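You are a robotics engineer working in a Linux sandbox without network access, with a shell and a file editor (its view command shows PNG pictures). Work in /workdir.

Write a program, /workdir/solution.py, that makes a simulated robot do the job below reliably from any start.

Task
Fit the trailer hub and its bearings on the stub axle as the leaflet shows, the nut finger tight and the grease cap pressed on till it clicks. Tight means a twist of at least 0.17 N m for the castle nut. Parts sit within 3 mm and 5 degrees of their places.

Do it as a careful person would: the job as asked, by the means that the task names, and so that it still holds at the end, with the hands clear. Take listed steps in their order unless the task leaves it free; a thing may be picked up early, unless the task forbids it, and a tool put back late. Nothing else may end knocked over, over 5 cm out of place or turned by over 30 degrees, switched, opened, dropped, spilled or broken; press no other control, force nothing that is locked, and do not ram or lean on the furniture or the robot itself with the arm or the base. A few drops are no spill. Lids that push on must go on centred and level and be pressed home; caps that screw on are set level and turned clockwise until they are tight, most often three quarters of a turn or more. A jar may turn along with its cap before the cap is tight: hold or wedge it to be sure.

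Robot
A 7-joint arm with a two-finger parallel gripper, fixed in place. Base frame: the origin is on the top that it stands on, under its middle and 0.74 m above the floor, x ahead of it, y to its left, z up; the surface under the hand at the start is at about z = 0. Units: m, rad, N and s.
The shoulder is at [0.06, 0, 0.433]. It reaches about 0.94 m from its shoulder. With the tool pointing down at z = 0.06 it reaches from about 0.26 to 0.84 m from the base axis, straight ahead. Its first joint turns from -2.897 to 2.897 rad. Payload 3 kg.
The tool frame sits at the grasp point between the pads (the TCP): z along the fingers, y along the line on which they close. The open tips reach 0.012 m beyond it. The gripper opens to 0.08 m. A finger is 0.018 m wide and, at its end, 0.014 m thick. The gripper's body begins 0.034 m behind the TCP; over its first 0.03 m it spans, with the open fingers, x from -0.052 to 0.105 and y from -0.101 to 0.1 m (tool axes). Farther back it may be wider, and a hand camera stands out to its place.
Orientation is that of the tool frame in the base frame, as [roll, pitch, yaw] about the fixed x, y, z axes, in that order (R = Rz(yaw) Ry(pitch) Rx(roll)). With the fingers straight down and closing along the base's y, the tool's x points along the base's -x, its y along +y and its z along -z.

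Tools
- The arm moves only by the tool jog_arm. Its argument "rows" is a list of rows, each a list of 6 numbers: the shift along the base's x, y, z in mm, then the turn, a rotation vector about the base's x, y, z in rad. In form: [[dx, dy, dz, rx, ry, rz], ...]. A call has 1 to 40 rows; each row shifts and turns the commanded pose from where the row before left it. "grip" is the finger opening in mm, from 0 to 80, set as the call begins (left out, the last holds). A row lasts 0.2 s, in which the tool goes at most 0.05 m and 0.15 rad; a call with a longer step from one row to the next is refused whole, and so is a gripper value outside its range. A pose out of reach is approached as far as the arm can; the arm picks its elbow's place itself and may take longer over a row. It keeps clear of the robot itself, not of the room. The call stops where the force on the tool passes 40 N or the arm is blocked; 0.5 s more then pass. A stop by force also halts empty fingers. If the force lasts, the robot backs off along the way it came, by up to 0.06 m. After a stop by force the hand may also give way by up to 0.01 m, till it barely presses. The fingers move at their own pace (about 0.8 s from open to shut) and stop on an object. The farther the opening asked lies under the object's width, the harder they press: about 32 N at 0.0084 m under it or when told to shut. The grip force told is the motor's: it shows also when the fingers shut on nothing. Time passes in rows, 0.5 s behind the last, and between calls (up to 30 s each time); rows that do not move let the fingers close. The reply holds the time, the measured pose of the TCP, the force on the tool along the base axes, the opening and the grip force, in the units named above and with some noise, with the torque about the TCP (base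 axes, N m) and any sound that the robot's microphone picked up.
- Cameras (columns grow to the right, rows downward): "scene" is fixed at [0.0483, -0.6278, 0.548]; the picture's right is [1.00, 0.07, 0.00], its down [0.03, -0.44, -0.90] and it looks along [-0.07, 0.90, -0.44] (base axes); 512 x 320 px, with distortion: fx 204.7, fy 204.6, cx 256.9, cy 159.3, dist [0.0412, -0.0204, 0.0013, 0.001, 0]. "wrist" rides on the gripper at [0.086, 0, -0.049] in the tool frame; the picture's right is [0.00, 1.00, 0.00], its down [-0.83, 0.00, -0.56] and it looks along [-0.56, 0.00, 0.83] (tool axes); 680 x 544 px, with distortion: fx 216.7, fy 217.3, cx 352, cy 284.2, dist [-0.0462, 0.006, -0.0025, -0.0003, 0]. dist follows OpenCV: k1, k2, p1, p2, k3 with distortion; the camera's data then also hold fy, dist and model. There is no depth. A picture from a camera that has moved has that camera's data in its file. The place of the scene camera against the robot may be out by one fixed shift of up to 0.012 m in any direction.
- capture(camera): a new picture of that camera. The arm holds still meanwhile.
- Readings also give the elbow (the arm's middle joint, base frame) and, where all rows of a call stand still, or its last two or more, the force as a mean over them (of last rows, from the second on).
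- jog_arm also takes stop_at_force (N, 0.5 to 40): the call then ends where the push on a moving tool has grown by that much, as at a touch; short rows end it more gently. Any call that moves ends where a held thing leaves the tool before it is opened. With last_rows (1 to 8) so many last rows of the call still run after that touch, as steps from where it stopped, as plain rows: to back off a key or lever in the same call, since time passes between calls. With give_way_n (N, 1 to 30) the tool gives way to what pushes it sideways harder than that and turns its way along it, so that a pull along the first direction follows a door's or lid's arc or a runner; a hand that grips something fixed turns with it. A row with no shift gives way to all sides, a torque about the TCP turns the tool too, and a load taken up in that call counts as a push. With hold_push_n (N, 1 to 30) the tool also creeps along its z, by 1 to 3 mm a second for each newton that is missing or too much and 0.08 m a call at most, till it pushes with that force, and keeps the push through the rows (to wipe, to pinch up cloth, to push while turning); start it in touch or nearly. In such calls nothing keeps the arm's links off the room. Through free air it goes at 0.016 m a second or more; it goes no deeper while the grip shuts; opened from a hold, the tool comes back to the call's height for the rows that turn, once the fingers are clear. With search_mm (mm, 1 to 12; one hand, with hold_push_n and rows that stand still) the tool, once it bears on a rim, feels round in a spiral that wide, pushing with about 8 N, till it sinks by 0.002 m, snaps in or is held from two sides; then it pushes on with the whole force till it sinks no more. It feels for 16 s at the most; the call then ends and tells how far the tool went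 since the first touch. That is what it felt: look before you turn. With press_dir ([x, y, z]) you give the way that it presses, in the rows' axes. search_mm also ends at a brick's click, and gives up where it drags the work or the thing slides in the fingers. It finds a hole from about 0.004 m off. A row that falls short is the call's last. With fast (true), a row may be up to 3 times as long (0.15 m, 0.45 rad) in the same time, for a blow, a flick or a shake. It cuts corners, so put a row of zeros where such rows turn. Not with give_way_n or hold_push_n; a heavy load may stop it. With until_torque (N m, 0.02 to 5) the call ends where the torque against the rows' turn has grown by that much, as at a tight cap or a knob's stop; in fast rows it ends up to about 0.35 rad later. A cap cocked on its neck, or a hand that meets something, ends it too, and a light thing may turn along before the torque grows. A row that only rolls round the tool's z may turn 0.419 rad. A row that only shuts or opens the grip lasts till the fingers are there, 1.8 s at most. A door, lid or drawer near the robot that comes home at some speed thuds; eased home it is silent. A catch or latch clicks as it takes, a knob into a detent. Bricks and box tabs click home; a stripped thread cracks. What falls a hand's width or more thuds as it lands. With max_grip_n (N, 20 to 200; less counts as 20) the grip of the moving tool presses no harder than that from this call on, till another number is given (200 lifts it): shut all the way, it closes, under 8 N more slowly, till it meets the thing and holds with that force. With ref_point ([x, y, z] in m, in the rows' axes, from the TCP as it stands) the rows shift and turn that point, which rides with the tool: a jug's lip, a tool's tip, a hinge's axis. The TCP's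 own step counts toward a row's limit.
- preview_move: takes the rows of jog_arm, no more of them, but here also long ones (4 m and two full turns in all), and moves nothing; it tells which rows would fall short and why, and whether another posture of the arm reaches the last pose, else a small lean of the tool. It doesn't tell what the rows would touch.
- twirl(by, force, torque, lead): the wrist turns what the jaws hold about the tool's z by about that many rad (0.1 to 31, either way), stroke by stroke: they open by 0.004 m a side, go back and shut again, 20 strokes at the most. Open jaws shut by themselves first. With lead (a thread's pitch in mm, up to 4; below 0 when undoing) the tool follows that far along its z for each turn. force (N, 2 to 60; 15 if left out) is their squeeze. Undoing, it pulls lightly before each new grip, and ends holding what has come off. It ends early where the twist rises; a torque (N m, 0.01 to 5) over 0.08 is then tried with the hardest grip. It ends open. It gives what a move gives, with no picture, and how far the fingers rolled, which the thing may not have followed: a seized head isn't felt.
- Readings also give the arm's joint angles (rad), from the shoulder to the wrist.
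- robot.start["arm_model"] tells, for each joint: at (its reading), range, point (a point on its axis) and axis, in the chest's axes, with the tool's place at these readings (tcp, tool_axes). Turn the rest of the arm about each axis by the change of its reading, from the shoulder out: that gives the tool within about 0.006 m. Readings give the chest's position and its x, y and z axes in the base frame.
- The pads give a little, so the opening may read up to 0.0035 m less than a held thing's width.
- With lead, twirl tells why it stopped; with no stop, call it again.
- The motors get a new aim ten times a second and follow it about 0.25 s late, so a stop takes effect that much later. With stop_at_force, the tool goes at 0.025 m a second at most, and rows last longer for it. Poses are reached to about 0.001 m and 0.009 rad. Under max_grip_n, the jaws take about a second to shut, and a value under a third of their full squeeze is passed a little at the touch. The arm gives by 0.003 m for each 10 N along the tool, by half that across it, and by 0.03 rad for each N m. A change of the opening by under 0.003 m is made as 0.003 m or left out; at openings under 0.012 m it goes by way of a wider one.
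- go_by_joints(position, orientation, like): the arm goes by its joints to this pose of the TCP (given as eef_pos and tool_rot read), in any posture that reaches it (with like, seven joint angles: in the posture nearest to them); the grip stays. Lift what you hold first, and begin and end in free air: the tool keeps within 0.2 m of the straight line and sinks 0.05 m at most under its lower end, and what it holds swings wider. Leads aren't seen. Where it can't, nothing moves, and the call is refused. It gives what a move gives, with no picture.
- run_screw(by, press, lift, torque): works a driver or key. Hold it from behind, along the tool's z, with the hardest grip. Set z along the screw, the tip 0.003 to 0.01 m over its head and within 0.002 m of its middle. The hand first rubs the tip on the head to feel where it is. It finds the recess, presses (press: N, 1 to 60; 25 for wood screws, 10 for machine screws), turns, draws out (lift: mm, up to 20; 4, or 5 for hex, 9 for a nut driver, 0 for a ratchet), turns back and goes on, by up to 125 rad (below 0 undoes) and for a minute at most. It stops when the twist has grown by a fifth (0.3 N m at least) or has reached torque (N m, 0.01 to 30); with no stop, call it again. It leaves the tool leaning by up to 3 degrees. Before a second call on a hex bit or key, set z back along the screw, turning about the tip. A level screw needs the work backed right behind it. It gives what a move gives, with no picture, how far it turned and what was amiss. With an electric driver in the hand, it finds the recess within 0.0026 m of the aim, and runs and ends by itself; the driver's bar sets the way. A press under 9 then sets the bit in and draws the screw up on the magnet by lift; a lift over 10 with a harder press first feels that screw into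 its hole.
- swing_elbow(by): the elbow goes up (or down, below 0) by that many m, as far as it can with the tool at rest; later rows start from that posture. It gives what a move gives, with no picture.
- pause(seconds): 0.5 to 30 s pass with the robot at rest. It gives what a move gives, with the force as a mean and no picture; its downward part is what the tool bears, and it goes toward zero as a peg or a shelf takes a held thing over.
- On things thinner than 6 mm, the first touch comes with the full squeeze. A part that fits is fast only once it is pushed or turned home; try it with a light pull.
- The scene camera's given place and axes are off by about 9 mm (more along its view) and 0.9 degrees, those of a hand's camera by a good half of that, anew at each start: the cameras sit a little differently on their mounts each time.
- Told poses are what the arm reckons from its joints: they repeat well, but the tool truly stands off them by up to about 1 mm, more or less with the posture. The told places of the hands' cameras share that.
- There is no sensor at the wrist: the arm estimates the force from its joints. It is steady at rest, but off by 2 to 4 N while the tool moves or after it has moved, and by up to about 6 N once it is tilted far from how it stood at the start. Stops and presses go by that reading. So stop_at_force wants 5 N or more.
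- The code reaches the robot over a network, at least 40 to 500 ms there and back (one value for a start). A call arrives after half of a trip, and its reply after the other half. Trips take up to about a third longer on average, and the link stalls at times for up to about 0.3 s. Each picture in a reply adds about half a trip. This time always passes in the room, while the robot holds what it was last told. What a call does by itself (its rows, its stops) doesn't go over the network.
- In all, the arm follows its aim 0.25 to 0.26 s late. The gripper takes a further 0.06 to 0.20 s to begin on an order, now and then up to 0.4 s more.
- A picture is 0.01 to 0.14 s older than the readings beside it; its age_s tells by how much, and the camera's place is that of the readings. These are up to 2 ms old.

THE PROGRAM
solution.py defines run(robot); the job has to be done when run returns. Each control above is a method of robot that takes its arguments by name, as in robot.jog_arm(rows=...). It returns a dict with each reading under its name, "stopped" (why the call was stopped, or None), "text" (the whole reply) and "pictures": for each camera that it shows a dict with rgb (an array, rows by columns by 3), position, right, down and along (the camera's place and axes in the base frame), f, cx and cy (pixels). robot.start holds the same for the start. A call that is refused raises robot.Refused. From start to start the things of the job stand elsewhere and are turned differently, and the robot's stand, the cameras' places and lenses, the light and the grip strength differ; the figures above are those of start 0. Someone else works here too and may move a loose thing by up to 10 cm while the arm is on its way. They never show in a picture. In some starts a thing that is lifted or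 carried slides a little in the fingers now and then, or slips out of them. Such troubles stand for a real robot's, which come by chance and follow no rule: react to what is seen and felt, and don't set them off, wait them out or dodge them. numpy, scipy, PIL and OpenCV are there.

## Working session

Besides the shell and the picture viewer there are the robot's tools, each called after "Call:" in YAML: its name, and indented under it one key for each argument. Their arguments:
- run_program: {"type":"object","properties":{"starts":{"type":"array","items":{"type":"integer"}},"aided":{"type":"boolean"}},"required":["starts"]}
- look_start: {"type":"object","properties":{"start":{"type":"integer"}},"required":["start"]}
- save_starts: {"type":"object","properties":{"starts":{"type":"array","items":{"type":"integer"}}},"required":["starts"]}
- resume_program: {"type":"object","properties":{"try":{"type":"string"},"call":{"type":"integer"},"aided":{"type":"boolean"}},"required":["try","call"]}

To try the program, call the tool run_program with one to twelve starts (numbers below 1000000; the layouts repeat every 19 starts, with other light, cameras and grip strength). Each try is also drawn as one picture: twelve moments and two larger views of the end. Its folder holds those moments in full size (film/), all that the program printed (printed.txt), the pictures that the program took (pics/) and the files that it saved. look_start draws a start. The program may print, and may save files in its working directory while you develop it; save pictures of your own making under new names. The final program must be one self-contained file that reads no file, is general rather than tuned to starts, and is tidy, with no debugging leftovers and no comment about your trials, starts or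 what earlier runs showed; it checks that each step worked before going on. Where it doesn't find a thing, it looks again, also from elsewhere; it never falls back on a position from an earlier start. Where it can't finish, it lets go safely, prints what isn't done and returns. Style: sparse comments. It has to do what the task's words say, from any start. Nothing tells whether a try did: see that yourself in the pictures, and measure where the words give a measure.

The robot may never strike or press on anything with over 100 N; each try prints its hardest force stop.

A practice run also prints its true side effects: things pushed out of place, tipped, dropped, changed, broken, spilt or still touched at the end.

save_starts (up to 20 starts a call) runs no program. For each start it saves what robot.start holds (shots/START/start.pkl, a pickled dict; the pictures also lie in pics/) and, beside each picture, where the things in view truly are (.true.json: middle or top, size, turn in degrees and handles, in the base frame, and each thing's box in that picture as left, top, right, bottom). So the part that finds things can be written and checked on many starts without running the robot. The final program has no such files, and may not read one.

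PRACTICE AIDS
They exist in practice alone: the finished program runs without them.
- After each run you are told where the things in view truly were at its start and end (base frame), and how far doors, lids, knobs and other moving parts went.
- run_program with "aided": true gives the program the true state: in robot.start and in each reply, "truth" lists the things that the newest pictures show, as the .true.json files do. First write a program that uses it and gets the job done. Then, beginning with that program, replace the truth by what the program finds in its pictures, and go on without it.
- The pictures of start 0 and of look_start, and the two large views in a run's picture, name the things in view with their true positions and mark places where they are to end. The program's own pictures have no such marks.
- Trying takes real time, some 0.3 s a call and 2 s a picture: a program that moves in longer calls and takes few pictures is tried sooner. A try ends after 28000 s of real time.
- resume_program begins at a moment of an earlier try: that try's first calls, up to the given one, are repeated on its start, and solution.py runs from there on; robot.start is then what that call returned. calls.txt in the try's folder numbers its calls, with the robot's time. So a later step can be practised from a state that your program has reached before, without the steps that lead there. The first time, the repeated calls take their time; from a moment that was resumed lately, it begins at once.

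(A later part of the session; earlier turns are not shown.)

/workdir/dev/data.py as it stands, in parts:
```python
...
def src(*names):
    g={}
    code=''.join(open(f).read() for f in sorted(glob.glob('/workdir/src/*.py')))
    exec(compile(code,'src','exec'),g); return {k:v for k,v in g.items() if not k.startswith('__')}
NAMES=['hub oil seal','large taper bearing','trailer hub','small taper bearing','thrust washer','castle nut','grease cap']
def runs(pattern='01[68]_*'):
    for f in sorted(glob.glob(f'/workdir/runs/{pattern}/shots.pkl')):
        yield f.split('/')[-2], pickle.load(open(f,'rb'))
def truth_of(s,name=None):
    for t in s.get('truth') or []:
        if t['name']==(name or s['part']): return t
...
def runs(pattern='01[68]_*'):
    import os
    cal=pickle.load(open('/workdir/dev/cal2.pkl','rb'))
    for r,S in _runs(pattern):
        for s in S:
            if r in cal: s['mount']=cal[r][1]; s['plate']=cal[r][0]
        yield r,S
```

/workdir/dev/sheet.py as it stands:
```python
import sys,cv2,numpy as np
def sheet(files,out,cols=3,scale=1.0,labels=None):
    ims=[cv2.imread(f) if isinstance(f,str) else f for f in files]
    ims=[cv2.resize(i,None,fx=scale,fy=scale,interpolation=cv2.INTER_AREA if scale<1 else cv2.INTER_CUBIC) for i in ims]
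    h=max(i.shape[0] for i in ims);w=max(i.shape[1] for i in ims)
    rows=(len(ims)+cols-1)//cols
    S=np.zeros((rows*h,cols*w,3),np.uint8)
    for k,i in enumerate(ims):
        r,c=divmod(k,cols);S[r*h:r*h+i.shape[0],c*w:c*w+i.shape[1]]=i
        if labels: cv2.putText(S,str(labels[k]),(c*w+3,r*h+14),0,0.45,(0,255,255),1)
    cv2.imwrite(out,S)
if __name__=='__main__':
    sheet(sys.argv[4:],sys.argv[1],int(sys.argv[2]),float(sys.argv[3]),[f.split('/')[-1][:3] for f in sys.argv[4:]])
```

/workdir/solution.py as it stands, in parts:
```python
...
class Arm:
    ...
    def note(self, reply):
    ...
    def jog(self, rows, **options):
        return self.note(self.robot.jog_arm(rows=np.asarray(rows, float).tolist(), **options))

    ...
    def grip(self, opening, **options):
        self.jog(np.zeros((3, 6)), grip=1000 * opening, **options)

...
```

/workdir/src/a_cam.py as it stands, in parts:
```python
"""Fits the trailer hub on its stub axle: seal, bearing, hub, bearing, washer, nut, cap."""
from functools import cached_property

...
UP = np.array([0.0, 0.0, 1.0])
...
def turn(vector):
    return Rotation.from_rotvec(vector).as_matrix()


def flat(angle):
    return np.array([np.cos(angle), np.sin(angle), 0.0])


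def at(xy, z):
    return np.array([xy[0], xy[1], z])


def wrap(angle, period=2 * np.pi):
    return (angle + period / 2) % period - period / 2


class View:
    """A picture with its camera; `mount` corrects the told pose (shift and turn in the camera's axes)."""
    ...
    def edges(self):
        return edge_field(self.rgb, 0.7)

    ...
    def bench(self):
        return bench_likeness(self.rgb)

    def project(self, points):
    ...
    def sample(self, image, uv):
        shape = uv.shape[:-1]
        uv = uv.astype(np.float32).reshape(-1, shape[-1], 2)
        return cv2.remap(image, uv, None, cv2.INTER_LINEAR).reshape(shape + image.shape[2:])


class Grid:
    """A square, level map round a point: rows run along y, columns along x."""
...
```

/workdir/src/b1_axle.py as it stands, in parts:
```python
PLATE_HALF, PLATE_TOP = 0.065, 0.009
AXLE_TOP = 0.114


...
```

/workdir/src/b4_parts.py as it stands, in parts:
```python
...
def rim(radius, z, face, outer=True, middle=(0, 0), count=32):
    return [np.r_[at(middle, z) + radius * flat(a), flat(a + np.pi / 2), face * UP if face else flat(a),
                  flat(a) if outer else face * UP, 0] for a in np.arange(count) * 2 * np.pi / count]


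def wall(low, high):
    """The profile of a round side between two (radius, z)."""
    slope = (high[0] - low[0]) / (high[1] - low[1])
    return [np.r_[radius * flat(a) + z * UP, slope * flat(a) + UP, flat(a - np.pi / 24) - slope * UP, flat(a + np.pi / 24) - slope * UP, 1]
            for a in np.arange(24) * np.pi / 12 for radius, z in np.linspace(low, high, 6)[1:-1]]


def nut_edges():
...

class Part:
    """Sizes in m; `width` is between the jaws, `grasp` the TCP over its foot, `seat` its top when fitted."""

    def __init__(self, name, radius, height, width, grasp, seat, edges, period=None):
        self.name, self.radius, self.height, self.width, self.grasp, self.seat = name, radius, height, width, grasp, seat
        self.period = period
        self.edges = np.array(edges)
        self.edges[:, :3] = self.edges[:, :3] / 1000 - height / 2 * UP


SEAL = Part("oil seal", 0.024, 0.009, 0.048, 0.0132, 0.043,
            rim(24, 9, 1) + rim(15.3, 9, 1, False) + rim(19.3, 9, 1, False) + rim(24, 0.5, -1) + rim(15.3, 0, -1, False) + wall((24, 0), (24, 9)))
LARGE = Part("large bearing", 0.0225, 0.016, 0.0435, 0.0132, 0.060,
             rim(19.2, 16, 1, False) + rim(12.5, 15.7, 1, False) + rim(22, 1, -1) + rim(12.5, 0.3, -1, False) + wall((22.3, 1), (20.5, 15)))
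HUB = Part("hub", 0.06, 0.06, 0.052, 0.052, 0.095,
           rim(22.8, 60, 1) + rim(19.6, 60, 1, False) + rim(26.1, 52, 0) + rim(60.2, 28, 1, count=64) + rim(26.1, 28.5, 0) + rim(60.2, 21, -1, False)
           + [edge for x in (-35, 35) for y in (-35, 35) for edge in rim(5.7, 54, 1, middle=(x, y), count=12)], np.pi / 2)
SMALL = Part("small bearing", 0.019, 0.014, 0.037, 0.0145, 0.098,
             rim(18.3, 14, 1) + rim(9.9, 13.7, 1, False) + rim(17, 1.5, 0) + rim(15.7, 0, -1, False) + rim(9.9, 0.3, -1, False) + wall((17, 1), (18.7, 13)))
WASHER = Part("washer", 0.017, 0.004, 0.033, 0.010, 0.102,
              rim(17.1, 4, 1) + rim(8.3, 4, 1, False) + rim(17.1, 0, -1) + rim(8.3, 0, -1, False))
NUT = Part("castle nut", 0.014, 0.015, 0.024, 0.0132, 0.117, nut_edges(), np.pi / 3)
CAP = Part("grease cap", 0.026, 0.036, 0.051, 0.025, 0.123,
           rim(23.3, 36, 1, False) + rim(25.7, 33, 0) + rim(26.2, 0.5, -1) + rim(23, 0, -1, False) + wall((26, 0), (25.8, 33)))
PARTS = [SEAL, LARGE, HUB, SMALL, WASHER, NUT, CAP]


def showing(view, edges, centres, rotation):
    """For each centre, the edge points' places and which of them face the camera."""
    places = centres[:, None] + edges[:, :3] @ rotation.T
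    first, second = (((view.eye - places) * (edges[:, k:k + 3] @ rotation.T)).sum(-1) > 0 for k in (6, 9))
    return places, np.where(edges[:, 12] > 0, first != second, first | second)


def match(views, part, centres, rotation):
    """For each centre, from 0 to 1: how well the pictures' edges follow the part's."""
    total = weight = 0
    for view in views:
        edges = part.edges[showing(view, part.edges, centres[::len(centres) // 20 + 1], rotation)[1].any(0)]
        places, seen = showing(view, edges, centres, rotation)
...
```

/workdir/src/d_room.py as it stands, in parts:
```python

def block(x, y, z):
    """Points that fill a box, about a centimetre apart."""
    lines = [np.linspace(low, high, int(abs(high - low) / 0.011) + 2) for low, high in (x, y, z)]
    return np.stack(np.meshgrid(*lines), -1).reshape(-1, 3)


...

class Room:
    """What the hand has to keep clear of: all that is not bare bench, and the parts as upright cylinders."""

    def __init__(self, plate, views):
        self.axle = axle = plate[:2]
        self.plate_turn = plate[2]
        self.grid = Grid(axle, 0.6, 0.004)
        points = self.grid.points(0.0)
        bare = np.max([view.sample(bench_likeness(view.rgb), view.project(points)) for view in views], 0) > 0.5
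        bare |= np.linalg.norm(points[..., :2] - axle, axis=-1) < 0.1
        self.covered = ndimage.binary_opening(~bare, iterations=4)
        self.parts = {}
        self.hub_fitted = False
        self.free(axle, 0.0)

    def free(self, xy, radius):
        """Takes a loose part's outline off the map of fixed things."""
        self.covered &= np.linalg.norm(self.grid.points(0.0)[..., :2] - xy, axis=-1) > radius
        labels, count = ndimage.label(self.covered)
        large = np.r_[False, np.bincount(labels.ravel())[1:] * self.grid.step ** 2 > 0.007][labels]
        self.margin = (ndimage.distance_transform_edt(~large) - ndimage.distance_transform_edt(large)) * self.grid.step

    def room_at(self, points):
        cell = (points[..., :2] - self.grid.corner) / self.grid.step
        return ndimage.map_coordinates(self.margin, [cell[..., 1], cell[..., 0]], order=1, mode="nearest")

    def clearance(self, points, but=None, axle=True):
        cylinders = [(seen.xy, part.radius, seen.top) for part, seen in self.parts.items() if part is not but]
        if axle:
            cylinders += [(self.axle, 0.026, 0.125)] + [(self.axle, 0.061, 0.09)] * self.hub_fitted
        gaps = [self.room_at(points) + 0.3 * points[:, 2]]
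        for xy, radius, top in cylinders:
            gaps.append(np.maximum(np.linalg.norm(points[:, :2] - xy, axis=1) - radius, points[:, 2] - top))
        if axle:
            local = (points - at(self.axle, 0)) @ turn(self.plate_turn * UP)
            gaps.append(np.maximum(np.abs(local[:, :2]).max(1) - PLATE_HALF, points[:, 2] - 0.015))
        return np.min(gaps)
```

```bash
cd /workdir && cat dev/aided2.py dev/e9.py dev/data.py
```

```text
import pickle
from collections import namedtuple
Part = namedtuple('Part', 'name radius height width grasp seat')
Sighting = namedtuple('Sighting', 'xy top angle')
SEAL = Part('hub oil seal', 0.024, 0.009, 0.048, -0.0042, 0.043)
LARGE = Part('large taper bearing', 0.0225, 0.016, 0.0445, 0.0028, 0.060)
HUB = Part('trailer hub', 0.06, 0.06, 0.052, 0.008, 0.095)
SMALL = Part('small taper bearing', 0.019, 0.014, 0.038, -0.002, 0.098)
WASHER = Part('thrust washer', 0.017, 0.004, 0.034, -0.006, 0.102)
NUT = Part('castle nut', 0.014, 0.015, 0.024, 0.0018, 0.117)
CAP = Part('grease cap', 0.026, 0.036, 0.052, 0.011, 0.123)
PARTS = [SEAL, LARGE, HUB, SMALL, WASHER, NUT, CAP]
SHOTS = []
TIP = 0.012
def LOG(*a): print(*a, file=open('log.txt', 'a'))
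_note = Arm.note
def note(self, r):
    _note(self, r)
    if r['stopped'] and 'as much as was ask' not in r['stopped'] and 'twist' not in r['stopped']: LOG('  !', r['stopped'][:150], self.position.round(3))
    if r.get('heard'): LOG('  ~', r['heard'])
    if 'out of reach' in r['text']: LOG('  short', self.position.round(3), np.round(r['joint angles'], 2))
    return r
Arm.note = note

class Job:
    def __init__(self, robot):
        self.robot = robot; self.arm = Arm(robot); self.done = []
    def look(self, tag, part=None):
        arm = self.arm
        r = self.robot.capture(camera='wrist'); p = dict(r['pictures']['wrist'])
        p.update(tag=tag, part=part and part.name, p=arm.position, R=arm.rotation, truth=r.get('truth'), width=arm.width, mount=arm.mount, axle=getattr(self, 'axle', None), q=arm.reply['joint angles']); SHOTS.append(p)
        self.truth = {t['name']: t for t in r['truth']}
        if hasattr(self, 'room'):
            for q in PARTS:
                if q.name in self.truth and q not in self.done:
                    t = self.truth[q.name]; self.room.parts[q] = Sighting(np.array(t['centre'][:2]), t['foot_top_z'][1], np.radians(t['yaw']))
        if part and tag not in ('hover', 'close'):
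            t = self.truth.get(part.name)
            LOG(tag, t and (((np.array(t['centre']) - arm.position) @ arm.rotation * 1000).round(0).tolist() if tag in ('held', 'lifted', 'over', 'low') else t['foot_top_z'], t['tilt']), arm.width)
        return View(p, arm.mount)
    def survey(self):
        arm = self.arm
        found = [f for f in (find_plate(View(self.robot.start['pictures'][c])) for c in ('wrist', 'scene')) if f is not None]
        plate = found[0]
        ahead = bearing_of(plate)
        arm.go(at(arm.position, 0.35)); arm.go(at(plate, 0.35), ahead - 1.5)
        views = []
        for offset in (-1.5, 0, 1.5, 3.0):
            arm.go(at(plate, 0.28) + 0.06 * flat(ahead), ahead + offset); views.append(self.look('survey'))
        plate = [f for f in map(find_plate, views) if f is not None][0]
        plate, arm.mount, _ = calibrate(views, plate, arm.mount)
        for offset in (3.0, 1.5, 0, -1.5):
            arm.go(at(plate, 0.15), ahead + offset); views.append(self.look('calib'))
        plate, arm.mount, miss = calibrate(views, plate, arm.mount)
        LOG('calib', plate.round(4), (arm.mount * 1000).round(1), round(miss, 2))
        self.axle = plate[:2]
        self.room = Room(plate, views[:4])
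        for s in SHOTS:
            for t in s['truth']:
                for q in PARTS:
                    if q.name == t['name']: self.room.parts[q] = Sighting(np.array(t['centre'][:2]), t['foot_top_z'][1], np.radians(t['yaw']))
        self.room.free(self.room.parts[HUB].xy, 0.1)
    def plan(self, part, seen):
        arm = self.arm
        z = max(seen.top - part.grasp, seen.top - part.height + 0.0132 if part is not WASHER else 0.0132)
        hand = hand_points(part.width + 0.018)
        headings = {HUB: seen.angle + np.arange(4) * np.pi / 2, NUT: seen.angle + np.pi / 2 + np.arange(6) * np.pi / 3}.get(part, np.arange(36) * np.pi / 18)
        options = []
        for heading in headings:
            yaw = wrist_yaw(heading, seen.xy)
            if yaw is None: continue
            for pitch in (0, 0.17, -0.17, 0.35, -0.35, 0.5, -0.5):
                lean = lean_toward(yaw, pitch); R = attitude(yaw, lean); p = at(seen.xy, z + 0.009 * abs(np.sin(pitch)) + TIP * (np.cos(pitch) - 1))
                if min(reach_margins(p, R)) < 0: continue
                gap = self.room.clearance(p + hand @ R.T, but=part)
                options.append((400 * max(0, 0.008 - gap) + 30 * max(0, 0.03 - gap) + 10 * abs(pitch) + 0.08 * abs(yaw - arm.yaw), gap, p, yaw, lean))
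        for k, (cost, gap, p, yaw, lean) in enumerate(sorted(options, key=lambda o: o[0])[:12]):
            if arm.reaches([(at(p, 0.15), yaw, lean), (p, yaw, lean)]):
                LOG('plan', part.name, k, round(gap, 3), round(yaw - bearing_of(p), 2), round(np.linalg.norm(lean), 2)); return p, yaw, lean
        raise Trouble('no plan')
    def pick(self, part):
        arm = self.arm
        for attempt in range(6):
            arm.go(at(arm.position, max(0.15, arm.position[2])), None, arm.lean); arm.unwind()
            seen = self.room.parts[part]; p, yaw, lean = self.plan(part, seen)
            arm.go(at(p, 0.15), yaw, lean, grip=1000 * (part.width + 0.018)); self.look('hover', part)
            if np.linalg.norm(self.room.parts[part].xy - seen.xy) > 0.004: LOG('MOVED', seen.xy, self.room.parts[part].xy); continue
            arm.settle(at(p, seen.top + 0.03), yaw, lean); self.look('close', part)
            if np.linalg.norm(self.room.parts[part].xy - seen.xy) > 0.004: LOG('MOVED late', seen.xy, self.room.parts[part].xy); continue
            if not arm.go(p, yaw, lean, step=0.006, stop_at_force=8): LOG('touch', (arm.position - p).round(4), arm.reply['wrist_force'])
            arm.grip(0.041 if part is SEAL else 0, max_grip_n=20 if part is CAP else 35)
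            if np.linalg.norm(lean) and part is NUT:
                spots = [seen.xy + d * flat(a)[:2] for d in (0.06, 0.1, 0.14) for a in np.arange(12) * np.pi / 6]
                spots = [s for s in spots if 0.3 < np.linalg.norm(s - SHOULDER) < 0.72]
                spot = max(spots, key=lambda s: self.room.clearance(at(s, p[2]) + hand_points(0.06) @ arm.rotation.T, but=part))
                arm.go(p + 0.05 * UP, yaw, lean); arm.go(at(spot, p[2] + 0.05), yaw, lean); arm.go(at(spot, p[2] - 0.001), yaw, lean, step=0.004, stop_at_force=6)
                arm.grip(part.width + 0.018); arm.go(at(spot, 0.1), yaw, lean); self.look('moved', part); continue
            arm.go(at(p, p[2] + 0.04), yaw, lean, step=0.015); self.look('lifted', part)
            return p[2] - seen.top + part.height, yaw, lean
        raise Trouble('pick')
    def axle_yaw(self, yaw):
        return np.clip(yaw, bearing_of(self.axle) - 1.6, bearing_of(self.axle) + 3.2)
    def fit(self, part):
        arm = self.arm
        for attempt in range(6):
            hang, yaw0, lean0 = self.pick(part)
            over = max(AXLE_TOP + hang + (0.012 if part is CAP else 0.008), 0.135)
            yaw = self.axle_yaw(yaw0 + (bearing_of(self.axle) - bearing_of(arm.position)) * bool(np.linalg.norm(lean0))); lean = turn((yaw - yaw0) * UP) @ lean0
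            arm.go(at(arm.position, over + 0.01), yaw0, lean0, step=0.025) and arm.go(at(self.axle, over + 0.01), yaw, lean, step=0.025) and arm.settle(at(self.axle, over), yaw, lean)
            self.look('over', part); LOG('  q', np.round(arm.reply['joint angles'], 1))
            t = self.truth.get(part.name)
            if t is None or np.linalg.norm(np.array(t['centre']) - arm.position) > 0.035 or arm.width < 0.015:
                LOG('LOST'); arm.grip(0.06); arm.go(at(arm.position, 0.2)); self.look('lost', part); continue
            if np.linalg.norm(arm.position[:2] - self.axle) > 0.003:
                LOG('HALTED'); arm.go(at(arm.position, over + 0.01), arm.yaw, arm.lean); arm.go(at(self.axle, over + 0.01), yaw, lean, step=0.025); arm.settle(at(self.axle, over), yaw, lean)
            break
        self.done.append(part); self.room.parts.pop(part, None)
        ok = arm.go(at(self.axle, max(0.081, part.seat - part.height + hang - 0.012)), yaw, lean, step=0.003, stop_at_force=8)
        LOG('lowered', ok, round(arm.position[2] - hang + part.height - part.seat, 4), arm.reply['wrist_force'], arm.reply['torque'])
        if part is NUT:
            for k in range(5):
                r = arm.note(self.robot.twirl(by=31, force=15, torque=0.25, lead=1.5)); LOG('twirl', r['stopped'] and r['stopped'][:40], r['fingers rolled'], r['strokes'], round(arm.position[2], 4))
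                if r['stopped']: break
        arm.grip(part.width + 0.014)
        arm.go(at(self.axle, 0.15), self.axle_yaw(arm.yaw), lean)
        if np.linalg.norm(lean): arm.go(at(self.axle, 0.15), yaw)
        self.look('placed', part)
    def press(self, part, opening, force):
        arm = self.arm
        arm.go(at(self.axle, 0.15 if part is CAP else 0.14), grip=1000 * opening)
        arm.go(at(self.axle, part.seat + TIP + 0.011), step=0.005, stop_at_force=8)
        arm.jog(np.zeros((14, 6)), hold_push_n=force)
        LOG('press', part.name, round(arm.position[2] - TIP - part.seat, 4), arm.reply['wrist_force'], arm.reply['stopped'] is not None)
        arm.go(at(self.axle, 0.15)); self.look('pressed', part)
    def press_seal(self):
        arm = self.arm; options = []
        hand = hand_points(0.033)
        for heading in np.arange(36) * np.pi / 18:
            yaw = wrist_yaw(heading + np.pi, self.axle); away = abs(wrap(heading - bearing_of(self.axle)))
            if yaw is None or away < 1.1: continue
            lean = lean_toward(heading, np.radians(55)); R = attitude(yaw, lean)
            p = at(self.axle, 0.043) - R @ [-0.009, 0, 0.012]
            if min(reach_margins(p, R) + reach_margins(at(p, 0.15), R)) < 0: continue
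            gap = self.room.clearance(p + hand @ R.T, axle=False)
            options.append((400 * max(0, 0.01 - gap) + 30 * max(0, 0.03 - gap) - 0.2 * away, gap, p, yaw, lean))
        for k, (cost, gap, p, yaw, lean) in enumerate(sorted(options, key=lambda o: o[0])):
            if arm.reaches([(at(p, 0.16), yaw, np.zeros(3)), (at(p, 0.16), yaw, lean), (p - 0.01 * UP, yaw, lean)]): break
        else: raise Trouble('no press plan')
        LOG('press plan', k, round(gap, 3), round(yaw - bearing_of(p), 2))
        arm.go(at(p, 0.16), yaw, grip=33); arm.go(at(p, 0.16), yaw, lean); arm.settle(at(p, 0.135), yaw, lean); LOG('  q', np.round(arm.reply['joint angles'], 1))
        ok = arm.go(p + 0.02 * UP, yaw, lean, step=0.006, stop_at_force=10); arm.settle(p + 0.019 * UP, yaw, lean)
        arm.jog([[0, 0, -1, 0, 0, 0]] * 38, stop_at_force=30); LOG('pressed', ok, ((arm.position - p) * 1000).round(1), arm.reply['stopped'] is not None)
        arm.go(at(p, 0.16), yaw, lean, step=0.02); arm.go(at(self.axle, 0.15), yaw); self.look('pressed', SEAL)
    def run(self):
        arm = self.arm
        self.survey()
        self.fit(SEAL); self.press_seal()
        self.fit(LARGE); self.fit(HUB); self.room.hub_fitted = True; self.press(HUB, 0.034, 15)
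        self.fit(SMALL); self.press(SMALL, 0.022, 30); self.fit(WASHER); self.press(WASHER, 0.021, 12)
        self.fit(NUT); self.press(NUT, 0.014, 8); self.fit(CAP); self.press(CAP, 0.02, 30)
        arm.go(at(self.axle, 0.22))

def run(robot):
    try: Job(robot).run()
    except Trouble as e: print(e); LOG('TROUBLE', e)
    finally: pickle.dump(SHOTS, open('shots.pkl', 'wb'))

def run(robot):
    arm = Arm(robot); print(robot.start['text'][-420:])
    def nut():
        r = robot.capture(camera='wrist')
        return [(t['yaw'], t['foot_top_z']) for t in r['truth'] if 'nut' in t['name']]
    print(nut(), round(np.degrees(arm.yaw), 1), arm.reply['torque'])
    arm.grip(0, max_grip_n=200); print(nut(), arm.width, arm.reply['torque'], arm.reply['gripper_force'])
    for k in range(14):
        r = arm.jog([[0, 0, 0, 0, 0, -0.006]] + [[0] * 6] * 4); print(nut(), round(np.degrees(arm.yaw), 2), r['torque'][2], arm.width, r.get('heard'))
    arm.grip(0.04)
import pickle,glob,sys,numpy as np,cv2
sys.path.insert(0,'/workdir/dev')
from sheet import sheet
def bgr(a): return np.ascontiguousarray(a[...,::-1])
def load(i): return pickle.load(open(f'/workdir/runs/{"011" if i<12 else "012"}_start{i}/shots.pkl','rb'))
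def truths(S):
    T={}
    for s in S:
        for t in s.get('truth') or []: T.setdefault(t['name'],t)
    return T
def src(*names):
    g={}
    code=''.join(open(f).read() for f in sorted(glob.glob('/workdir/src/*.py')))
    exec(compile(code,'src','exec'),g); return {k:v for k,v in g.items() if not k.startswith('__')}
NAMES=['hub oil seal','large taper bearing','trailer hub','small taper bearing','thrust washer','castle nut','grease cap']
def runs(pattern='01[68]_*'):
    for f in sorted(glob.glob(f'/workdir/runs/{pattern}/shots.pkl')):
        yield f.split('/')[-2], pickle.load(open(f,'rb'))
def truth_of(s,name=None):
    for t in s.get('truth') or []:
        if t['name']==(name or s['part']): return t
_runs=runs
def runs(pattern='01[68]_*'):
    import os
    cal=pickle.load(open('/workdir/dev/cal2.pkl','rb'))
    for r,S in _runs(pattern):
        for s in S:
            if r in cal: s['mount']=cal[r][1]; s['plate']=cal[r][0]
        yield r,S
```

```bash
cd /workdir && ls runs | tail -30 && cat runs/018_start50/log.txt | tail -30 && tail -45 runs/018_start50/calls.txt | cut -c1-200; cat dev/t_survey.py dev/t_match.py dev/sheet.py
```

```text
012_start12
012_start13
012_start14
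012_start15
012_start16
012_start17
012_start18
013_start20
013_start5
014_start5
015_start1
016_start24
016_start26
016_start37
017_start24
018_start38
018_start40
018_start41
018_start42
018_start44
018_start46
018_start47
018_start48
018_start49
018_start50
018_start51
018_start52
019_start38
020_start38
021_start50
plan thrust washer 0 0.042 -1.63 0.0
lifted ([1.0, -0.0, 8.0], 0) 0.033
over ([0.0, -0.0, 8.0], 0) 0.033
  q [ 1.1  0.6 -0.6  2.3  0.8  0.4  1.1]
lowered False 0.0113 [-1.4, 1.1, 1.0] [-0.07, -0.34, -0.02]
placed ([0.098, 0.102], 0) 0.048
press thrust washer 0.0006 [-0.5, 1.4, 11.5] False
pressed ([0.098, 0.102], 0) 0.021
plan castle nut 0 0.004 2.07 0.17
moved ([0.0, 0.015], 0) 0.0415
plan castle nut 0 0.013 2.22 0.0
lifted ([0.0, 0.0, 6.0], 1) 0.0235
over ([0.0, 1.0, 6.0], 1) 0.0235
  q [ 0.3  0.5  0.1  2.4 -0.1  0.3 -1.7]
lowered False 0.0093 [1.4, 0.1, 1.6] [0.03, 0.05, -0.01]
twirl None 20.071 7 0.1196
twirl None 15.708 6 0.1163
twirl the twist at the wrist rose to the torqu 1.92 3 0.1156
placed ([0.102, 0.117], 0) 0.0377
press castle nut 0.0007 [-4.4, 1.3, 6.4] False
pressed ([0.102, 0.117], 0) 0.0138
plan grease cap 0 0.029 0.66 0.0
lifted ([-0.0, 1.0, 8.0], 1) 0.0515
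over ([-1.0, 1.0, 7.0], 0) 0.0515
  q [ 0.2  0.4  0.1  2.4 -0.2  0.4 -0.4]
lowered False 0.0021 [-0.3, 0.0, 3.1] [0.12, 0.01, -0.01]
placed ([0.088, 0.124], 0) 0.0665
  ~ snap
press grease cap 0.0009 [-10.7, -3.4, 29.7] False
pressed ([0.087, 0.123], 0) 0.02
172 275.1 s capture
173 277.1 s jog_arm
174 280.0 s jog_arm
175 281.2 s jog_arm
176 282.4 s jog_arm
177 283.7 s jog_arm
178 284.1 s capture
179 286.2 s jog_arm
180 350.9 s twirl
181 411.3 s twirl
182 435.9 s twirl
183 437.4 s jog_arm
184 438.6 s jog_arm
185 439.0 s capture
186 440.4 s jog_arm
187 441.4 s jog_arm
188 445.1 s jog_arm
189 446.4 s jog_arm
190 446.7 s capture
191 448.1 s jog_arm
192 448.6 s preview_move
193 451.2 s jog_arm
194 451.6 s capture
195 453.4 s jog_arm
196 453.8 s capture
197 456.4 s jog_arm
198 458.9 s jog_arm
199 460.6 s jog_arm
200 460.9 s capture
201 463.0 s jog_arm
202 465.3 s jog_arm
203 466.6 s jog_arm
204 467.9 s jog_arm
205 469.1 s jog_arm
206 469.5 s capture
207 473.5 s jog_arm
208 475.2 s jog_arm
209 476.7 s jog_arm
210 477.0 s capture
211 478.5 s jog_arm
212 479.6 s jog_arm
213 483.3 s jog_arm
214 484.5 s jog_arm
215 484.9 s capture
216 486.9 s jog_arm
import sys,time; sys.path.insert(0,'/workdir/dev')
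from data import *
globals().update(src())
P=dict(zip(NAMES,PARTS))
cal=pickle.load(open('/workdir/dev/cal.pkl','rb'))
def sets():
    for r,S in runs('01[368]_*'): yield r,S[:4],S[0]['plate'],S[0]['mount']
for r,S,plate,mount in sets():
    V=[View(s,mount) for s in S]; T=truths(S); t0=time.time()
    room=Room(plate,V); G=Grid(plate,0.44,0.002); line=r[4:]
    pts=G.points(0.004); bare=np.max([v.sample(v.bench,v.project(pts)) for v in V],0)
    for n in NAMES:
        part=P[n]; base=0.016 if part is WASHER else 0
        k=int(part.radius*1.6/G.step)|1; fill=1-cv2.blur(bare,(k,k))
        ok=(fill>0.25)&(room.room_at(pts)>(0 if part is not HUB else -0.07))&(np.linalg.norm(pts[...,:2]-plate[:2],axis=-1)>0.07)
        C=G.points(base+part.height/2)[ok]
        if part is HUB: pass
        m=np.concatenate([match(V,part,c,np.eye(3)) for c in np.array_split(C,len(C)//2000+1)])
        d=np.linalg.norm(C[:,:2]-T[n]['centre'][:2],axis=1); own=m[d<0.006].max() if (d<0.006).any() else -1
        o=np.where(d>0.02,m,-1).argmax(); who=min(T,key=lambda q:np.linalg.norm(C[o,:2]-T[q]['centre'][:2])); dd=np.linalg.norm(C[o,:2]-T[who]['centre'][:2])
        line+=' |%.2f %.2f %s'%(own,m[o],who.split()[-1 if 'taper' not in who else 0][:3] if dd<0.03 else '???')
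    print(line,'%.0fs'%(time.time()-t0))
import sys,time; sys.path.insert(0,'/workdir/dev')
from data import *
globals().update(src())
P=dict(zip(NAMES,PARTS))
def best(views,part,xy,half,step,base=None):
    base=(0.016 if part is WASHER else 0) if base is None else base
    C=Grid(xy,half,step).points(base+part.height/2).reshape(-1,3); out=(-1,)
    for a in (np.arange(6)*part.period/6 if part is NUT else [0]):
        m=match(views,part,C,turn(a*UP)); k=m.argmax()
        if m[k]>out[0]: out=(m[k],C[k],a)
    return out
tags=sys.argv[1].split(','); M={}
for r,S in runs():
    for n in NAMES:
        ss=[[s for s in S if s['part']==n and s['tag']==tag][0] for tag in tags]; t=truth_of(ss[0])
        if np.linalg.norm(np.subtract(t['centre'],truth_of(ss[-1])['centre']))>0.002: continue
        V=[View(s,s['mount']) for s in ss]
        for q in PARTS:
            b=best(V,q,t['centre'],0.01,0.001); b=best(V,q,b[1],0.001,0.00025)
            M.setdefault((n,q.name),[]).append((b[0],*(b[1][:2]-t['centre'][:2])*1000))
for n in NAMES:
    own=np.array(M[n,P[n].name]); print('%-20s own %.2f/%.2f err max %.1f |'%(n,own[:,0].min(),np.median(own[:,0]),np.hypot(own[:,1],own[:,2]).max()),' '.join('%s %.2f(%.2f)'%(q.name[:5],np.max(np.array(M[n,q.name])[:,0]),(own[:,0]-np.array(M[n,q.name])[:,0]).min()) for q in PARTS if q is not P[n]))
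import sys,cv2,numpy as np
def sheet(files,out,cols=3,scale=1.0,labels=None):
    ims=[cv2.imread(f) if isinstance(f,str) else f for f in files]
    ims=[cv2.resize(i,None,fx=scale,fy=scale,interpolation=cv2.INTER_AREA if scale<1 else cv2.INTER_CUBIC) for i in ims]
    h=max(i.shape[0] for i in ims);w=max(i.shape[1] for i in ims)
    rows=(len(ims)+cols-1)//cols
    S=np.zeros((rows*h,cols*w,3),np.uint8)
    for k,i in enumerate(ims):
        r,c=divmod(k,cols);S[r*h:r*h+i.shape[0],c*w:c*w+i.shape[1]]=i
        if labels: cv2.putText(S,str(labels[k]),(c*w+3,r*h+14),0,0.45,(0,255,255),1)
    cv2.imwrite(out,S)
if __name__=='__main__':
    sheet(sys.argv[4:],sys.argv[1],int(sys.argv[2]),float(sys.argv[3]),[f.split('/')[-1][:3] for f in sys.argv[4:]])
```

View /workdir/start0/pics/000_scene.png

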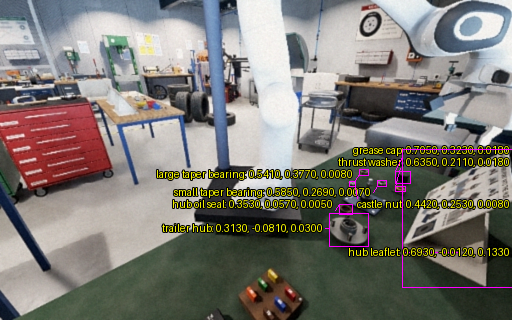

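View /workdir/start0/pics/000_wrist.png

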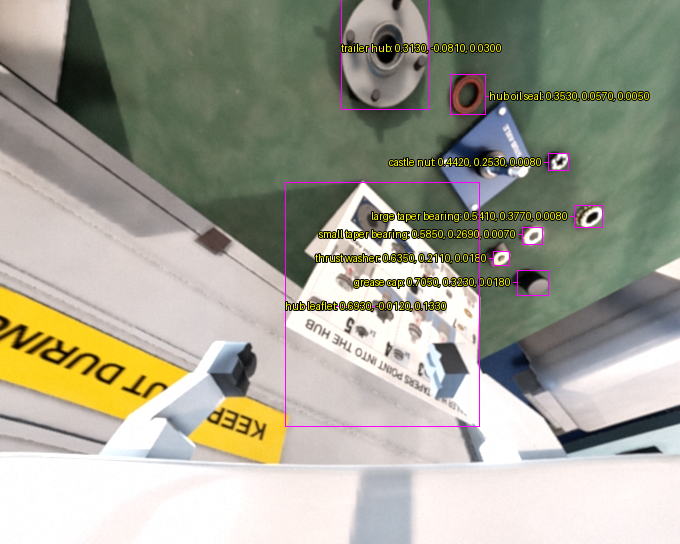

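```bash
cd /workdir && cat > dev/e10.py <<'EOF'

def run(robot):
    arm = Arm(robot)
    def nut():
        r = robot.capture(camera='wrist')
        return [(t['yaw'], t['foot_top_z']) for t in r['truth'] if 'nut' in t['name']]
    print(nut(), round(np.degrees(arm.yaw), 1), arm.reply['torque'])
    for tq in (0.25, 0.35, 0.5):
        r = arm.note(robot.twirl(by=3, force=15, torque=tq, lead=1.5)); print(tq, r['stopped'], r['fingers rolled'], r['strokes'], r.get('heard'), nut(), round(np.degrees(arm.yaw), 1), r['torque'])
    print(r['text'][-500:])
    arm.grip(0, max_grip_n=200); arm.jog(np.zeros((5,6))); print(nut(), arm.width, arm.reply['torque'], arm.reply['gripper_force'])
    for k in range(10):
        r = arm.jog([[0, 0, 0, 0, 0, -0.01]] + [[0] * 6] * 4); print(nut(), round(np.degrees(arm.yaw), 2), r['torque'][2], arm.width, r['gripper_force'], r.get('heard'))
        if r['torque'][2] > 0.6: break
    arm.grip(0.04)
EOF
cat src/*.py dev/e10.py > solution.py
```

```text
(no output)
```

Call:
resume_program:
  try: "018_start50"
  call: 182
  aided: true

```text
start 50: the program ran to its end; ended at 518 s after 31 calls; force stops 0; side effects: none; picture: runs/022_start50/film.png
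truly, at the start (base frame, m): hub oil seal middle [0.689, 0.19, 0.005], turned -42.0 degrees; large taper bearing middle [0.615, 0.094, 0.008], turned 54.0 degrees; trailer hub middle [0.393, 0.308, 0.03], turned -51.0 degrees; small taper bearing middle [0.575, 0.342, 0.007], turned -76.0 degrees; thrust washer middle [0.706, 0.281, 0.018], turned -135.0 degrees; castle nut middle [0.557, 0.056, 0.008], turned -145.0 degrees; grease cap middle [0.427, 0.08, 0.018], turned 109.0 degrees
truly, at the end (base frame, m): trailer hub middle [0.52, 0.187, 0.065], turned -51.0 degrees; small taper bearing middle [0.52, 0.187, 0.091], turned -77.0 degrees; thrust washer middle [0.52, 0.187, 0.1], turned -133.0 degrees; castle nut middle [0.52, 0.187, 0.109], turned -171.0 degrees; grease cap middle [0.427, 0.08, 0.018], turned 109.0 degrees; hub leaflet middle [0.709, -0.052, 0.133], turned -134.0 degrees
[(-155.0, [0.102, 0.117])] -4.5 [-0.1, -0.09, 0.05]
0.25 the twist at the wrist rose to the torque asked for 0.017 2 None [(-158.0, [0.102, 0.117])] -8.2 [-0.01, 0.01, -0.05]
0.35 the twist at the wrist rose to the torque asked for 0.035 2 None [(-166.0, [0.102, 0.117])] -14.8 [-0.03, 0.03, -0.13]
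0.5 None 3.002 3 None [(-175.0, [0.102, 0.117])] -15.0 [-0.05, 0.19, -0.02]
t: 487.6
eef_pos: [0.5203, 0.1876, 0.1148]
tool_rot: [3.14, -0.012, 2.88]
wrist_force: [1.1, 0.2, -0.3]
mean force: [1.2, 0.25, -0.26]
torque: [-0.05, 0.19, -0.02]
grip_width: 0.0375
gripper_force: 0.0
joint angles: [0.478, 0.51, -0.072, 2.351, 0.152, 0.293, 0.532]
elbow: [0.263, 0.0991, 0.669]
chest position: [-0.0001, -0.0, 0.4331]
chest axes: [[1.0, 0.0, 0.0], [0.0, 1.0, 0.0], [0.0, 0.0, 1.0]]
fingers rolled: 3.002
strokes: 3
[(-174.0, [0.102, 0.117])] 0.0253 [-0.19, 0.18, -0.09] 22.8
[(-174.0, [0.102, 0.117])] -15.79 -0.14 0.025 22.8 None
[(-174.0, [0.102, 0.117])] -16.08 -0.25 0.025 23.1 None
[(-174.0, [0.102, 0.117])] -16.88 -0.15 0.0248 23.1 None
[(-173.0, [0.102, 0.117])] -17.28 -0.08 0.0245 23.6 None
[(-173.0, [0.102, 0.117])] -17.97 -0.1 0.0245 22.9 None
[(-172.0, [0.102, 0.117])] -18.77 -0.28 0.0243 23.0 None
[(-172.0, [0.102, 0.117])] -19.0 -0.29 0.024 22.8 None
[(-171.0, [0.102, 0.117])] -19.8 -0.12 0.0238 23.3 None
[(-171.0, [0.102, 0.117])] -20.43 0.02 0.0235 23.1 None
[(-171.0, [0.102, 0.117])] -20.72 0.04 0.0235 23.6 None
```

```bash
cd /workdir
python - <<'EOF'
import re
p='/workdir/src/b4_parts.py'
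s=open(p).read()
old=s[s.index('class Part:'):s.index('def showing')]
new='''class Part:
    """Sizes in m: `width` between the jaws, `grasp` the TCP over its foot, `seat` its top when fitted.

    `likeness` is how well a true sighting matches `edges`; `period` is the turn after which it looks the same.
    """

    def __init__(self, name, radius, height, width, grasp, seat, likeness, edges, period=None):
        self.name, self.radius, self.height, self.width = name, radius, height, width
        self.grasp, self.seat, self.likeness, self.period = grasp, seat, likeness, period
        self.edges = np.array(edges)
        self.edges[:, :3] = self.edges[:, :3] / 1000 - height / 2 * UP

    def rise(self, rotation):
        """Height of its middle over its lowest point."""
        return max(-(self.edges[:, :3] @ rotation[2]).min(), abs(rotation[2, 2]) * self.height / 2)


SEAL = Part("oil seal", 0.024, 0.009, 0.048, 0.0132, 0.043, 1.0,
            rim(24, 9, 1) + rim(15.3, 9, 1, False) + rim(19.3, 9, 1, False) + rim(24, 0.5, -1) + rim(15.3, 0, -1, False)
            + wall((24, 0), (24, 9)))
LARGE = Part("large bearing", 0.0225, 0.016, 0.0435, 0.0132, 0.060, 0.82,
             rim(19.2, 16, 1, False) + rim(12.5, 15.7, 1, False) + rim(22, 1, -1) + rim(12.5, 0.3, -1, False)
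             + wall((22.3, 1), (20.5, 15)))
HUB = Part("hub", 0.06, 0.06, 0.052, 0.052, 0.095, 0.63,
           rim(22.8, 60, 1) + rim(19.6, 60, 1, False) + rim(26.1, 52, 0) + rim(60.2, 28, 1, count=64) + rim(26.1, 28.5, 0)
           + rim(60.2, 21, -1, False)
           + [edge for x in (-35, 35) for y in (-35, 35) for edge in rim(5.7, 54, 1, middle=(x, y), count=12)], np.pi / 2)
SMALL = Part("small bearing", 0.019, 0.014, 0.037, 0.0145, 0.098, 0.95,
             rim(18.3, 14, 1) + rim(9.9, 13.7, 1, False) + rim(17, 1.5, 0) + rim(15.7, 0, -1, False) + rim(9.9, 0.3, -1, False)
             + wall((17, 1), (18.7, 13)))
WASHER = Part("washer", 0.017, 0.004, 0.033, 0.010, 0.102, 1.05,
              rim(17.1, 4, 1) + rim(8.3, 4, 1, False) + rim(17.1, 0, -1) + rim(8.3, 0, -1, False))
NUT = Part("castle nut", 0.014, 0.015, 0.024, 0.0132, 0.117, 0.65, nut_edges(), np.pi / 3)
CAP = Part("grease cap", 0.026, 0.036, 0.051, 0.025, 0.123, 0.92,
           rim(23.3, 36, 1, False) + rim(25.7, 33, 0) + rim(26.2, 0.5, -1) + rim(23, 0, -1, False) + wall((26, 0), (25.8, 33)))
PARTS = [SEAL, LARGE, HUB, SMALL, WASHER, NUT, CAP]


'''
s=s.replace(old,new)
open(p,'w').write(s)
EOF
cat > src/b5_find.py <<'EOF'


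class Sighting:
    """A part's middle, its rotation from upright, and the score of that: near 1 for a true sighting."""

    def __init__(self, part, centre, rotation, score):
        self.part, self.centre, self.rotation, self.score = part, centre, rotation, score
        self.xy = centre[:2]
        self.tilt = np.arccos(np.clip(rotation[2, 2], -1, 1))
        self.foot, self.top = centre[2] - part.rise(rotation), centre[2] + part.rise(-rotation)


def best_of(sightings):
    return max(sightings, key=lambda seen: seen.score)


def best_at(views, part, centres, rotation):
    scores = np.concatenate([match(views, part, some, rotation) for some in np.array_split(centres, len(centres) // 500 + 1)])
    return Sighting(part, centres[scores.argmax()], rotation, scores.max() / part.likeness)


def polish(views, seen, free=False):
    """Climbs to the best match nearby; unless `free`, the part keeps its height and tilt."""
    shifts = np.array(list(product((-1, 0, 1), (-1, 0, 1), (-1, 0, 1) if free else (0,))))
    axes = [UP] * bool(seen.part.period) + [flat(0), flat(np.pi / 2)] * free
    for step in (0.001, 0.0005, 0.00025):
        turns = [np.eye(3)] + [turn(side * 80 * step * axis) for axis in axes for side in (-1, 1)]
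        for _ in range(12):
            before = seen.score
            seen = best_of(best_at(views, seen.part, seen.centre + step * shifts, seen.rotation @ change) for change in turns)
            if seen.score < before + 0.001:
                break
    return seen


def spins(part):
    return [turn(angle * UP) for angle in (np.arange(4) * part.period / 4 if part.period else [0])]


def find_level(views, part, spots, rotation=np.eye(3)):
    """The best sighting of the part standing level on one of `spots`."""
    centres = spots + part.rise(rotation) * UP
    return polish(views, best_of(best_at(views, part, centres, rotation @ spin) for spin in spins(part)))


def find_tumbled(views, part, spots):
    """The best sighting of the part in any lie; upright unless another lie fits clearly better."""
    seen = find_level(views, part, spots)
    over = turn(np.pi * flat(0))
    if part not in (SEAL, WASHER):
        inverted = find_level(views, part, spots, over)
        seen = inverted if inverted.score > seen.score + 0.03 else seen
    lies = [turn(heading * UP) @ turn(np.pi / 2 * flat(np.pi / 2)) for heading in np.arange(12) * np.pi / 6]
    starts = [seen] + [best_at(views, part, spots + part.rise(lie) * UP, lie) for lie in lies]
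    near = Grid(seen.xy, 0.008, 0.002).points(seen.foot).reshape(-1, 3)
    for heading, base in product(np.arange(8) * np.pi / 4, (np.eye(3), over)):
        lie = turn(0.4 * flat(heading)) @ base
        starts.append(best_at(views, part, near + part.rise(lie) * UP, lie))
    starts.sort(key=lambda start: -start.score)
    other = best_of(polish(views, start, free=True) for start in starts[:5])
    differs = other.rotation[:, 2] @ seen.rotation[:, 2] < np.cos(0.12) or np.linalg.norm(other.centre - seen.centre) > 0.003
    if not differs or other.score < seen.score + 0.1:
        return seen
    if part in (SEAL, WASHER) and other.tilt > np.pi / 2:
        return Sighting(part, other.centre, other.rotation @ over, other.score)
    return other
EOF
sed -i 's/^from functools import cached_property/from functools import cached_property\nfrom itertools import product/' src/a_cam.py
python - <<'EOF'
p='/workdir/src/d_room.py'
s=open(p).read()
s=s[:s.index('class Room:')]+'''class Room:
    """The bench as surveyed: the axle, the loose parts, and all that is large and not bare bench top."""

    def __init__(self, plate, views):
        self.plate, self.axle = plate, plate[:2]
        self.parts = {}
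        self.stand = None
        self.hub_fitted = False
        self.grid = Grid(self.axle, 0.6, 0.004)
        self.covered = ndimage.binary_opening(bare_bench(views, self.grid) < 0.5, iterations=4)
        self.free(self.axle, 0.1)

    def free(self, xy, radius):
        """Takes a known thing's outline off the map of fixed things."""
        self.covered &= np.linalg.norm(self.grid.points(0.0)[..., :2] - xy, axis=-1) > radius
        labels = ndimage.label(self.covered)[0]
        large = np.r_[False, np.bincount(labels.ravel())[1:] * self.grid.step ** 2 > 0.007][labels]
        self.margins = (ndimage.distance_transform_edt(~large) - ndimage.distance_transform_edt(large)) * self.grid.step

    def margin(self, points):
        """How far points lie from the bench's edge and the large things on it."""
        cell = (np.atleast_2d(points)[:, :2] - self.grid.corner) / self.grid.step
        return ndimage.map_coordinates(self.margins, [cell[:, 1], cell[:, 0]], order=1, mode="nearest")

    def off_plate(self, points):
        local = (points - at(self.axle, 0)) @ turn(self.plate[2] * UP)
        return np.abs(local[:, :2]).max(1) - PLATE_HALF

    def supports(self, part, points):
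        """The places on which the part could stand above these points of the bench."""
        from_axle = np.linalg.norm(points[:, :2] - self.axle, axis=1)
        points, from_axle = points[from_axle > 0.025], from_axle[from_axle > 0.025]
        levels = [points + np.outer(self.off_plate(points) < 0, PLATE_TOP * UP)]
        if part is WASHER:
            levels.append(points + PEG_SHOULDER * UP)
        if self.hub_fitted:
            levels.append(points[from_axle < HUB.radius] + FLANGE_TOP * UP)
        return np.vstack(levels)

    def spots(self, views, part, centre, reach, but=()):
        """Where something of the part's size shows on the bench, away from other parts and the places in `but`."""
        grid = Grid(centre, reach, 0.002)
        size = int(1.6 * part.radius / grid.step) | 1
        points = grid.points(0.0)[cv2.blur(bare_bench(views, grid), (size, size)) < 0.75]
        points = points[self.margin(points) > -0.07 * (part is HUB)]
        for xy, radius in [(seen.xy, other.radius) for other, seen in self.parts.items() if other is not part] + list(but):
            points = points[np.linalg.norm(points[:, :2] - xy, axis=1) > radius]
        return self.supports(part, points)

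    def gaps(self, points, but=None, axle=True):
        """For each obstacle, how near the points come to it."""
        posts = [(seen.xy, part.radius, seen.top) for part, seen in self.parts.items() if part is not but]
        posts += [(self.axle + 0.075 * flat(self.plate[2] + (k + 0.5) * np.pi / 2)[:2], 0.008, 0.016) for k in range(4)]
        if self.stand is not None:
            posts += [(self.stand, 0.035, 0.006), (self.stand, 0.012, 0.024)]
        if axle:
            posts += [(self.axle, 0.024, 0.045), (self.axle, 0.022, 0.125)] + [(self.axle, HUB.radius, 0.09)] * self.hub_fitted
        gaps = [np.maximum(np.linalg.norm(points[:, :2] - xy, axis=1) - radius, points[:, 2] - top) for xy, radius, top in posts]
        gaps += [self.margin(points) + 0.3 * points[:, 2], np.maximum(self.off_plate(points), points[:, 2] - PLATE_TOP)]
        return np.min(gaps, axis=1)


def crowding(gaps):
    return np.sum(400 * np.maximum(0, 0.006 - gaps) + 15 * np.maximum(0, 0.03 - gaps))
'''
s=s.replace('''def block(x, y, z):''','''def bare_bench(views, grid):
    points = grid.points(0.002)
    return np.max([view.sample(view.bench, view.project(points)) for view in views], 0)


def block(x, y, z):''')
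open(p,'w').write(s)
p='/workdir/src/b1_axle.py'
s=open(p).read()
s=s.replace("AXLE_TOP = 0.114\n","AXLE_TOP, FLANGE_TOP, PEG_SHOULDER = 0.114, 0.063, 0.016\n")
open(p,'w').write(s)
EOF
cat > dev/t_find.py <<'EOF'
import sys,time; sys.path.insert(0,'/workdir/dev')
from data import *
globals().update(src())
P=dict(zip(NAMES,PARTS)); N={v:k for k,v in P.items()}
E={}
for r,S in runs():
    plate,mount=S[0]['plate'],S[0]['mount']
    V=[View(s,mount) for s in S[:4]]; room=Room(plate,V)
    for n in NAMES:
        part=P[n]
        ss=[[s for s in S if s['part']==n and s['tag']==tag][0] for tag in ('hover','close')]; t=truth_of(ss[0])
        if np.linalg.norm(np.subtract(t['centre'],truth_of(ss[-1])['centre']))>0.002: continue
        W=[View(s,mount) for s in ss]; c=np.array(t['centre'])
        pts=Grid(c+[.003,-.002,0],0.012,0.002).points(0).reshape(-1,3)
        for name,vs in (('hover',W[:1]),('close',W[1:]),('both',W)):
            s=find_level(vs,part,room.supports(part,pts)); e=(s.centre-c)@ss[1]['R']*1000
            a=np.degrees(wrap(np.arctan2(s.rotation[1,0],s.rotation[0,0])-np.radians(t['yaw']),part.period)) if part.period else 0
            riv=max((find_level(vs,q,room.supports(q,pts)).score,q.name) for q in PARTS if q is not part and q is not HUB) if name!='close' else (0,'')
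            inv=find_level(vs,part,room.supports(part,pts),turn(np.pi*flat(0))).score
            E.setdefault((n,name),[]).append((s.score,*e,a,s.score-riv[0],s.score-inv))
for k,v in E.items():
    v=np.array(v); print('%-20s %-5s n%2d score %.2f/%.2f ex %.1f..%.1f ey %.1f..%.1f ez %.1f ang %.0f rival margin %.2f/%.2f inv %.2f/%.2f'%(*k,len(v),v[:,0].min(),np.median(v[:,0]),v[:,1].min(),v[:,1].max(),v[:,2].min(),v[:,2].max(),abs(v[:,3]).max(),abs(v[:,4]).max(),v[:,5].min(),np.median(v[:,5]),v[:,6].min(),np.median(v[:,6])))
EOF
time python dev/t_find.py
```

```text
hub oil seal         hover n13 score 0.96/1.01 ex -0.4..2.0 ey -1.3..1.2 ez 0.5 ang 0 rival margin -0.09/0.06 inv -0.07/-0.04
hub oil seal         close n13 score 0.95/1.04 ex -0.4..2.0 ey -1.1..1.3 ez 0.5 ang 0 rival margin 0.95/1.04 inv 0.00/0.05
hub oil seal         both  n13 score 0.95/1.03 ex -0.4..2.0 ey -1.1..1.3 ez 0.5 ang 0 rival margin 0.05/0.15 inv -0.01/0.03
large taper bearing  hover n15 score 0.91/1.04 ex -0.5..2.1 ey -1.4..1.3 ez 0.0 ang 0 rival margin 0.27/0.44 inv -0.02/0.04
large taper bearing  close n15 score 0.86/0.98 ex -1.6..1.4 ey -1.7..1.2 ez 0.0 ang 0 rival margin 0.86/0.98 inv 0.08/0.19
large taper bearing  both  n15 score 0.89/0.97 ex -1.3..1.6 ey -1.7..1.2 ez 0.0 ang 0 rival margin 0.35/0.47 inv 0.07/0.16
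trailer hub          hover n15 score 1.04/1.13 ex -0.5..1.8 ey -0.6..0.7 ez 0.2 ang 44 rival margin 0.26/0.40 inv 0.19/0.43
trailer hub          close n15 score 0.92/1.08 ex -0.6..1.6 ey -0.9..1.3 ez 0.2 ang 37 rival margin 0.92/1.08 inv 0.23/0.50
trailer hub          both  n15 score 0.95/1.12 ex -0.5..1.7 ey -0.9..1.1 ez 0.2 ang 19 rival margin 0.43/0.57 inv 0.24/0.51
small taper bearing  hover n14 score 0.87/1.01 ex -0.3..1.8 ey -1.7..1.0 ez 0.2 ang 0 rival margin 0.12/0.19 inv 0.19/0.38
small taper bearing  close n14 score 0.73/0.93 ex -0.4..1.4 ey -1.8..1.3 ez 0.2 ang 0 rival margin 0.73/0.93 inv 0.25/0.37
small taper bearing  both  n14 score 0.76/0.96 ex -0.3..1.3 ey -1.8..1.2 ez 0.1 ang 0 rival margin 0.11/0.23 inv 0.25/0.35
thrust washer        hover n15 score 0.99/1.07 ex -1.2..1.5 ey -0.6..1.5 ez 0.0 ang 0 rival margin 0.00/0.07 inv -0.00/0.00
thrust washer        close n15 score 0.88/0.98 ex -2.0..0.7 ey -0.6..1.1 ez 0.0 ang 0 rival margin 0.88/0.98 inv -0.00/0.00
thrust washer        both  n15 score 0.93/0.98 ex -1.7..0.7 ey -0.6..1.2 ez 0.0 ang 0 rival margin 0.15/0.22 inv -0.00/0.00
castle nut           hover n14 score 0.94/1.06 ex -0.9..1.2 ey -2.3..1.1 ez 0.7 ang 7 rival margin 0.30/0.46 inv -0.40/-0.27
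castle nut           close n14 score 0.64/1.09 ex -1.4..4.3 ey -2.0..0.7 ez 1.2 ang 5 rival margin 0.64/1.09 inv -0.55/0.05
castle nut           both  n14 score 0.84/1.06 ex -1.4..1.0 ey -2.4..0.7 ez 0.6 ang 1 rival margin 0.48/0.64 inv -0.19/0.07
grease cap           hover n15 score 0.80/1.06 ex -0.7..1.3 ey -1.3..2.0 ez 0.5 ang 0 rival margin 0.45/0.65 inv 0.05/0.10
grease cap           close n15 score 0.78/1.00 ex -1.2..1.5 ey -1.4..1.4 ez 0.2 ang 0 rival margin 0.78/1.00 inv 0.12/0.23
grease cap           both  n15 score 0.80/1.00 ex -1.0..1.3 ey -1.3..1.6 ez 0.4 ang 0 rival margin 0.54/0.70 inv 0.13/0.19
real	0m29.980s
user	0m28.738s
sys	0m0.948s
```

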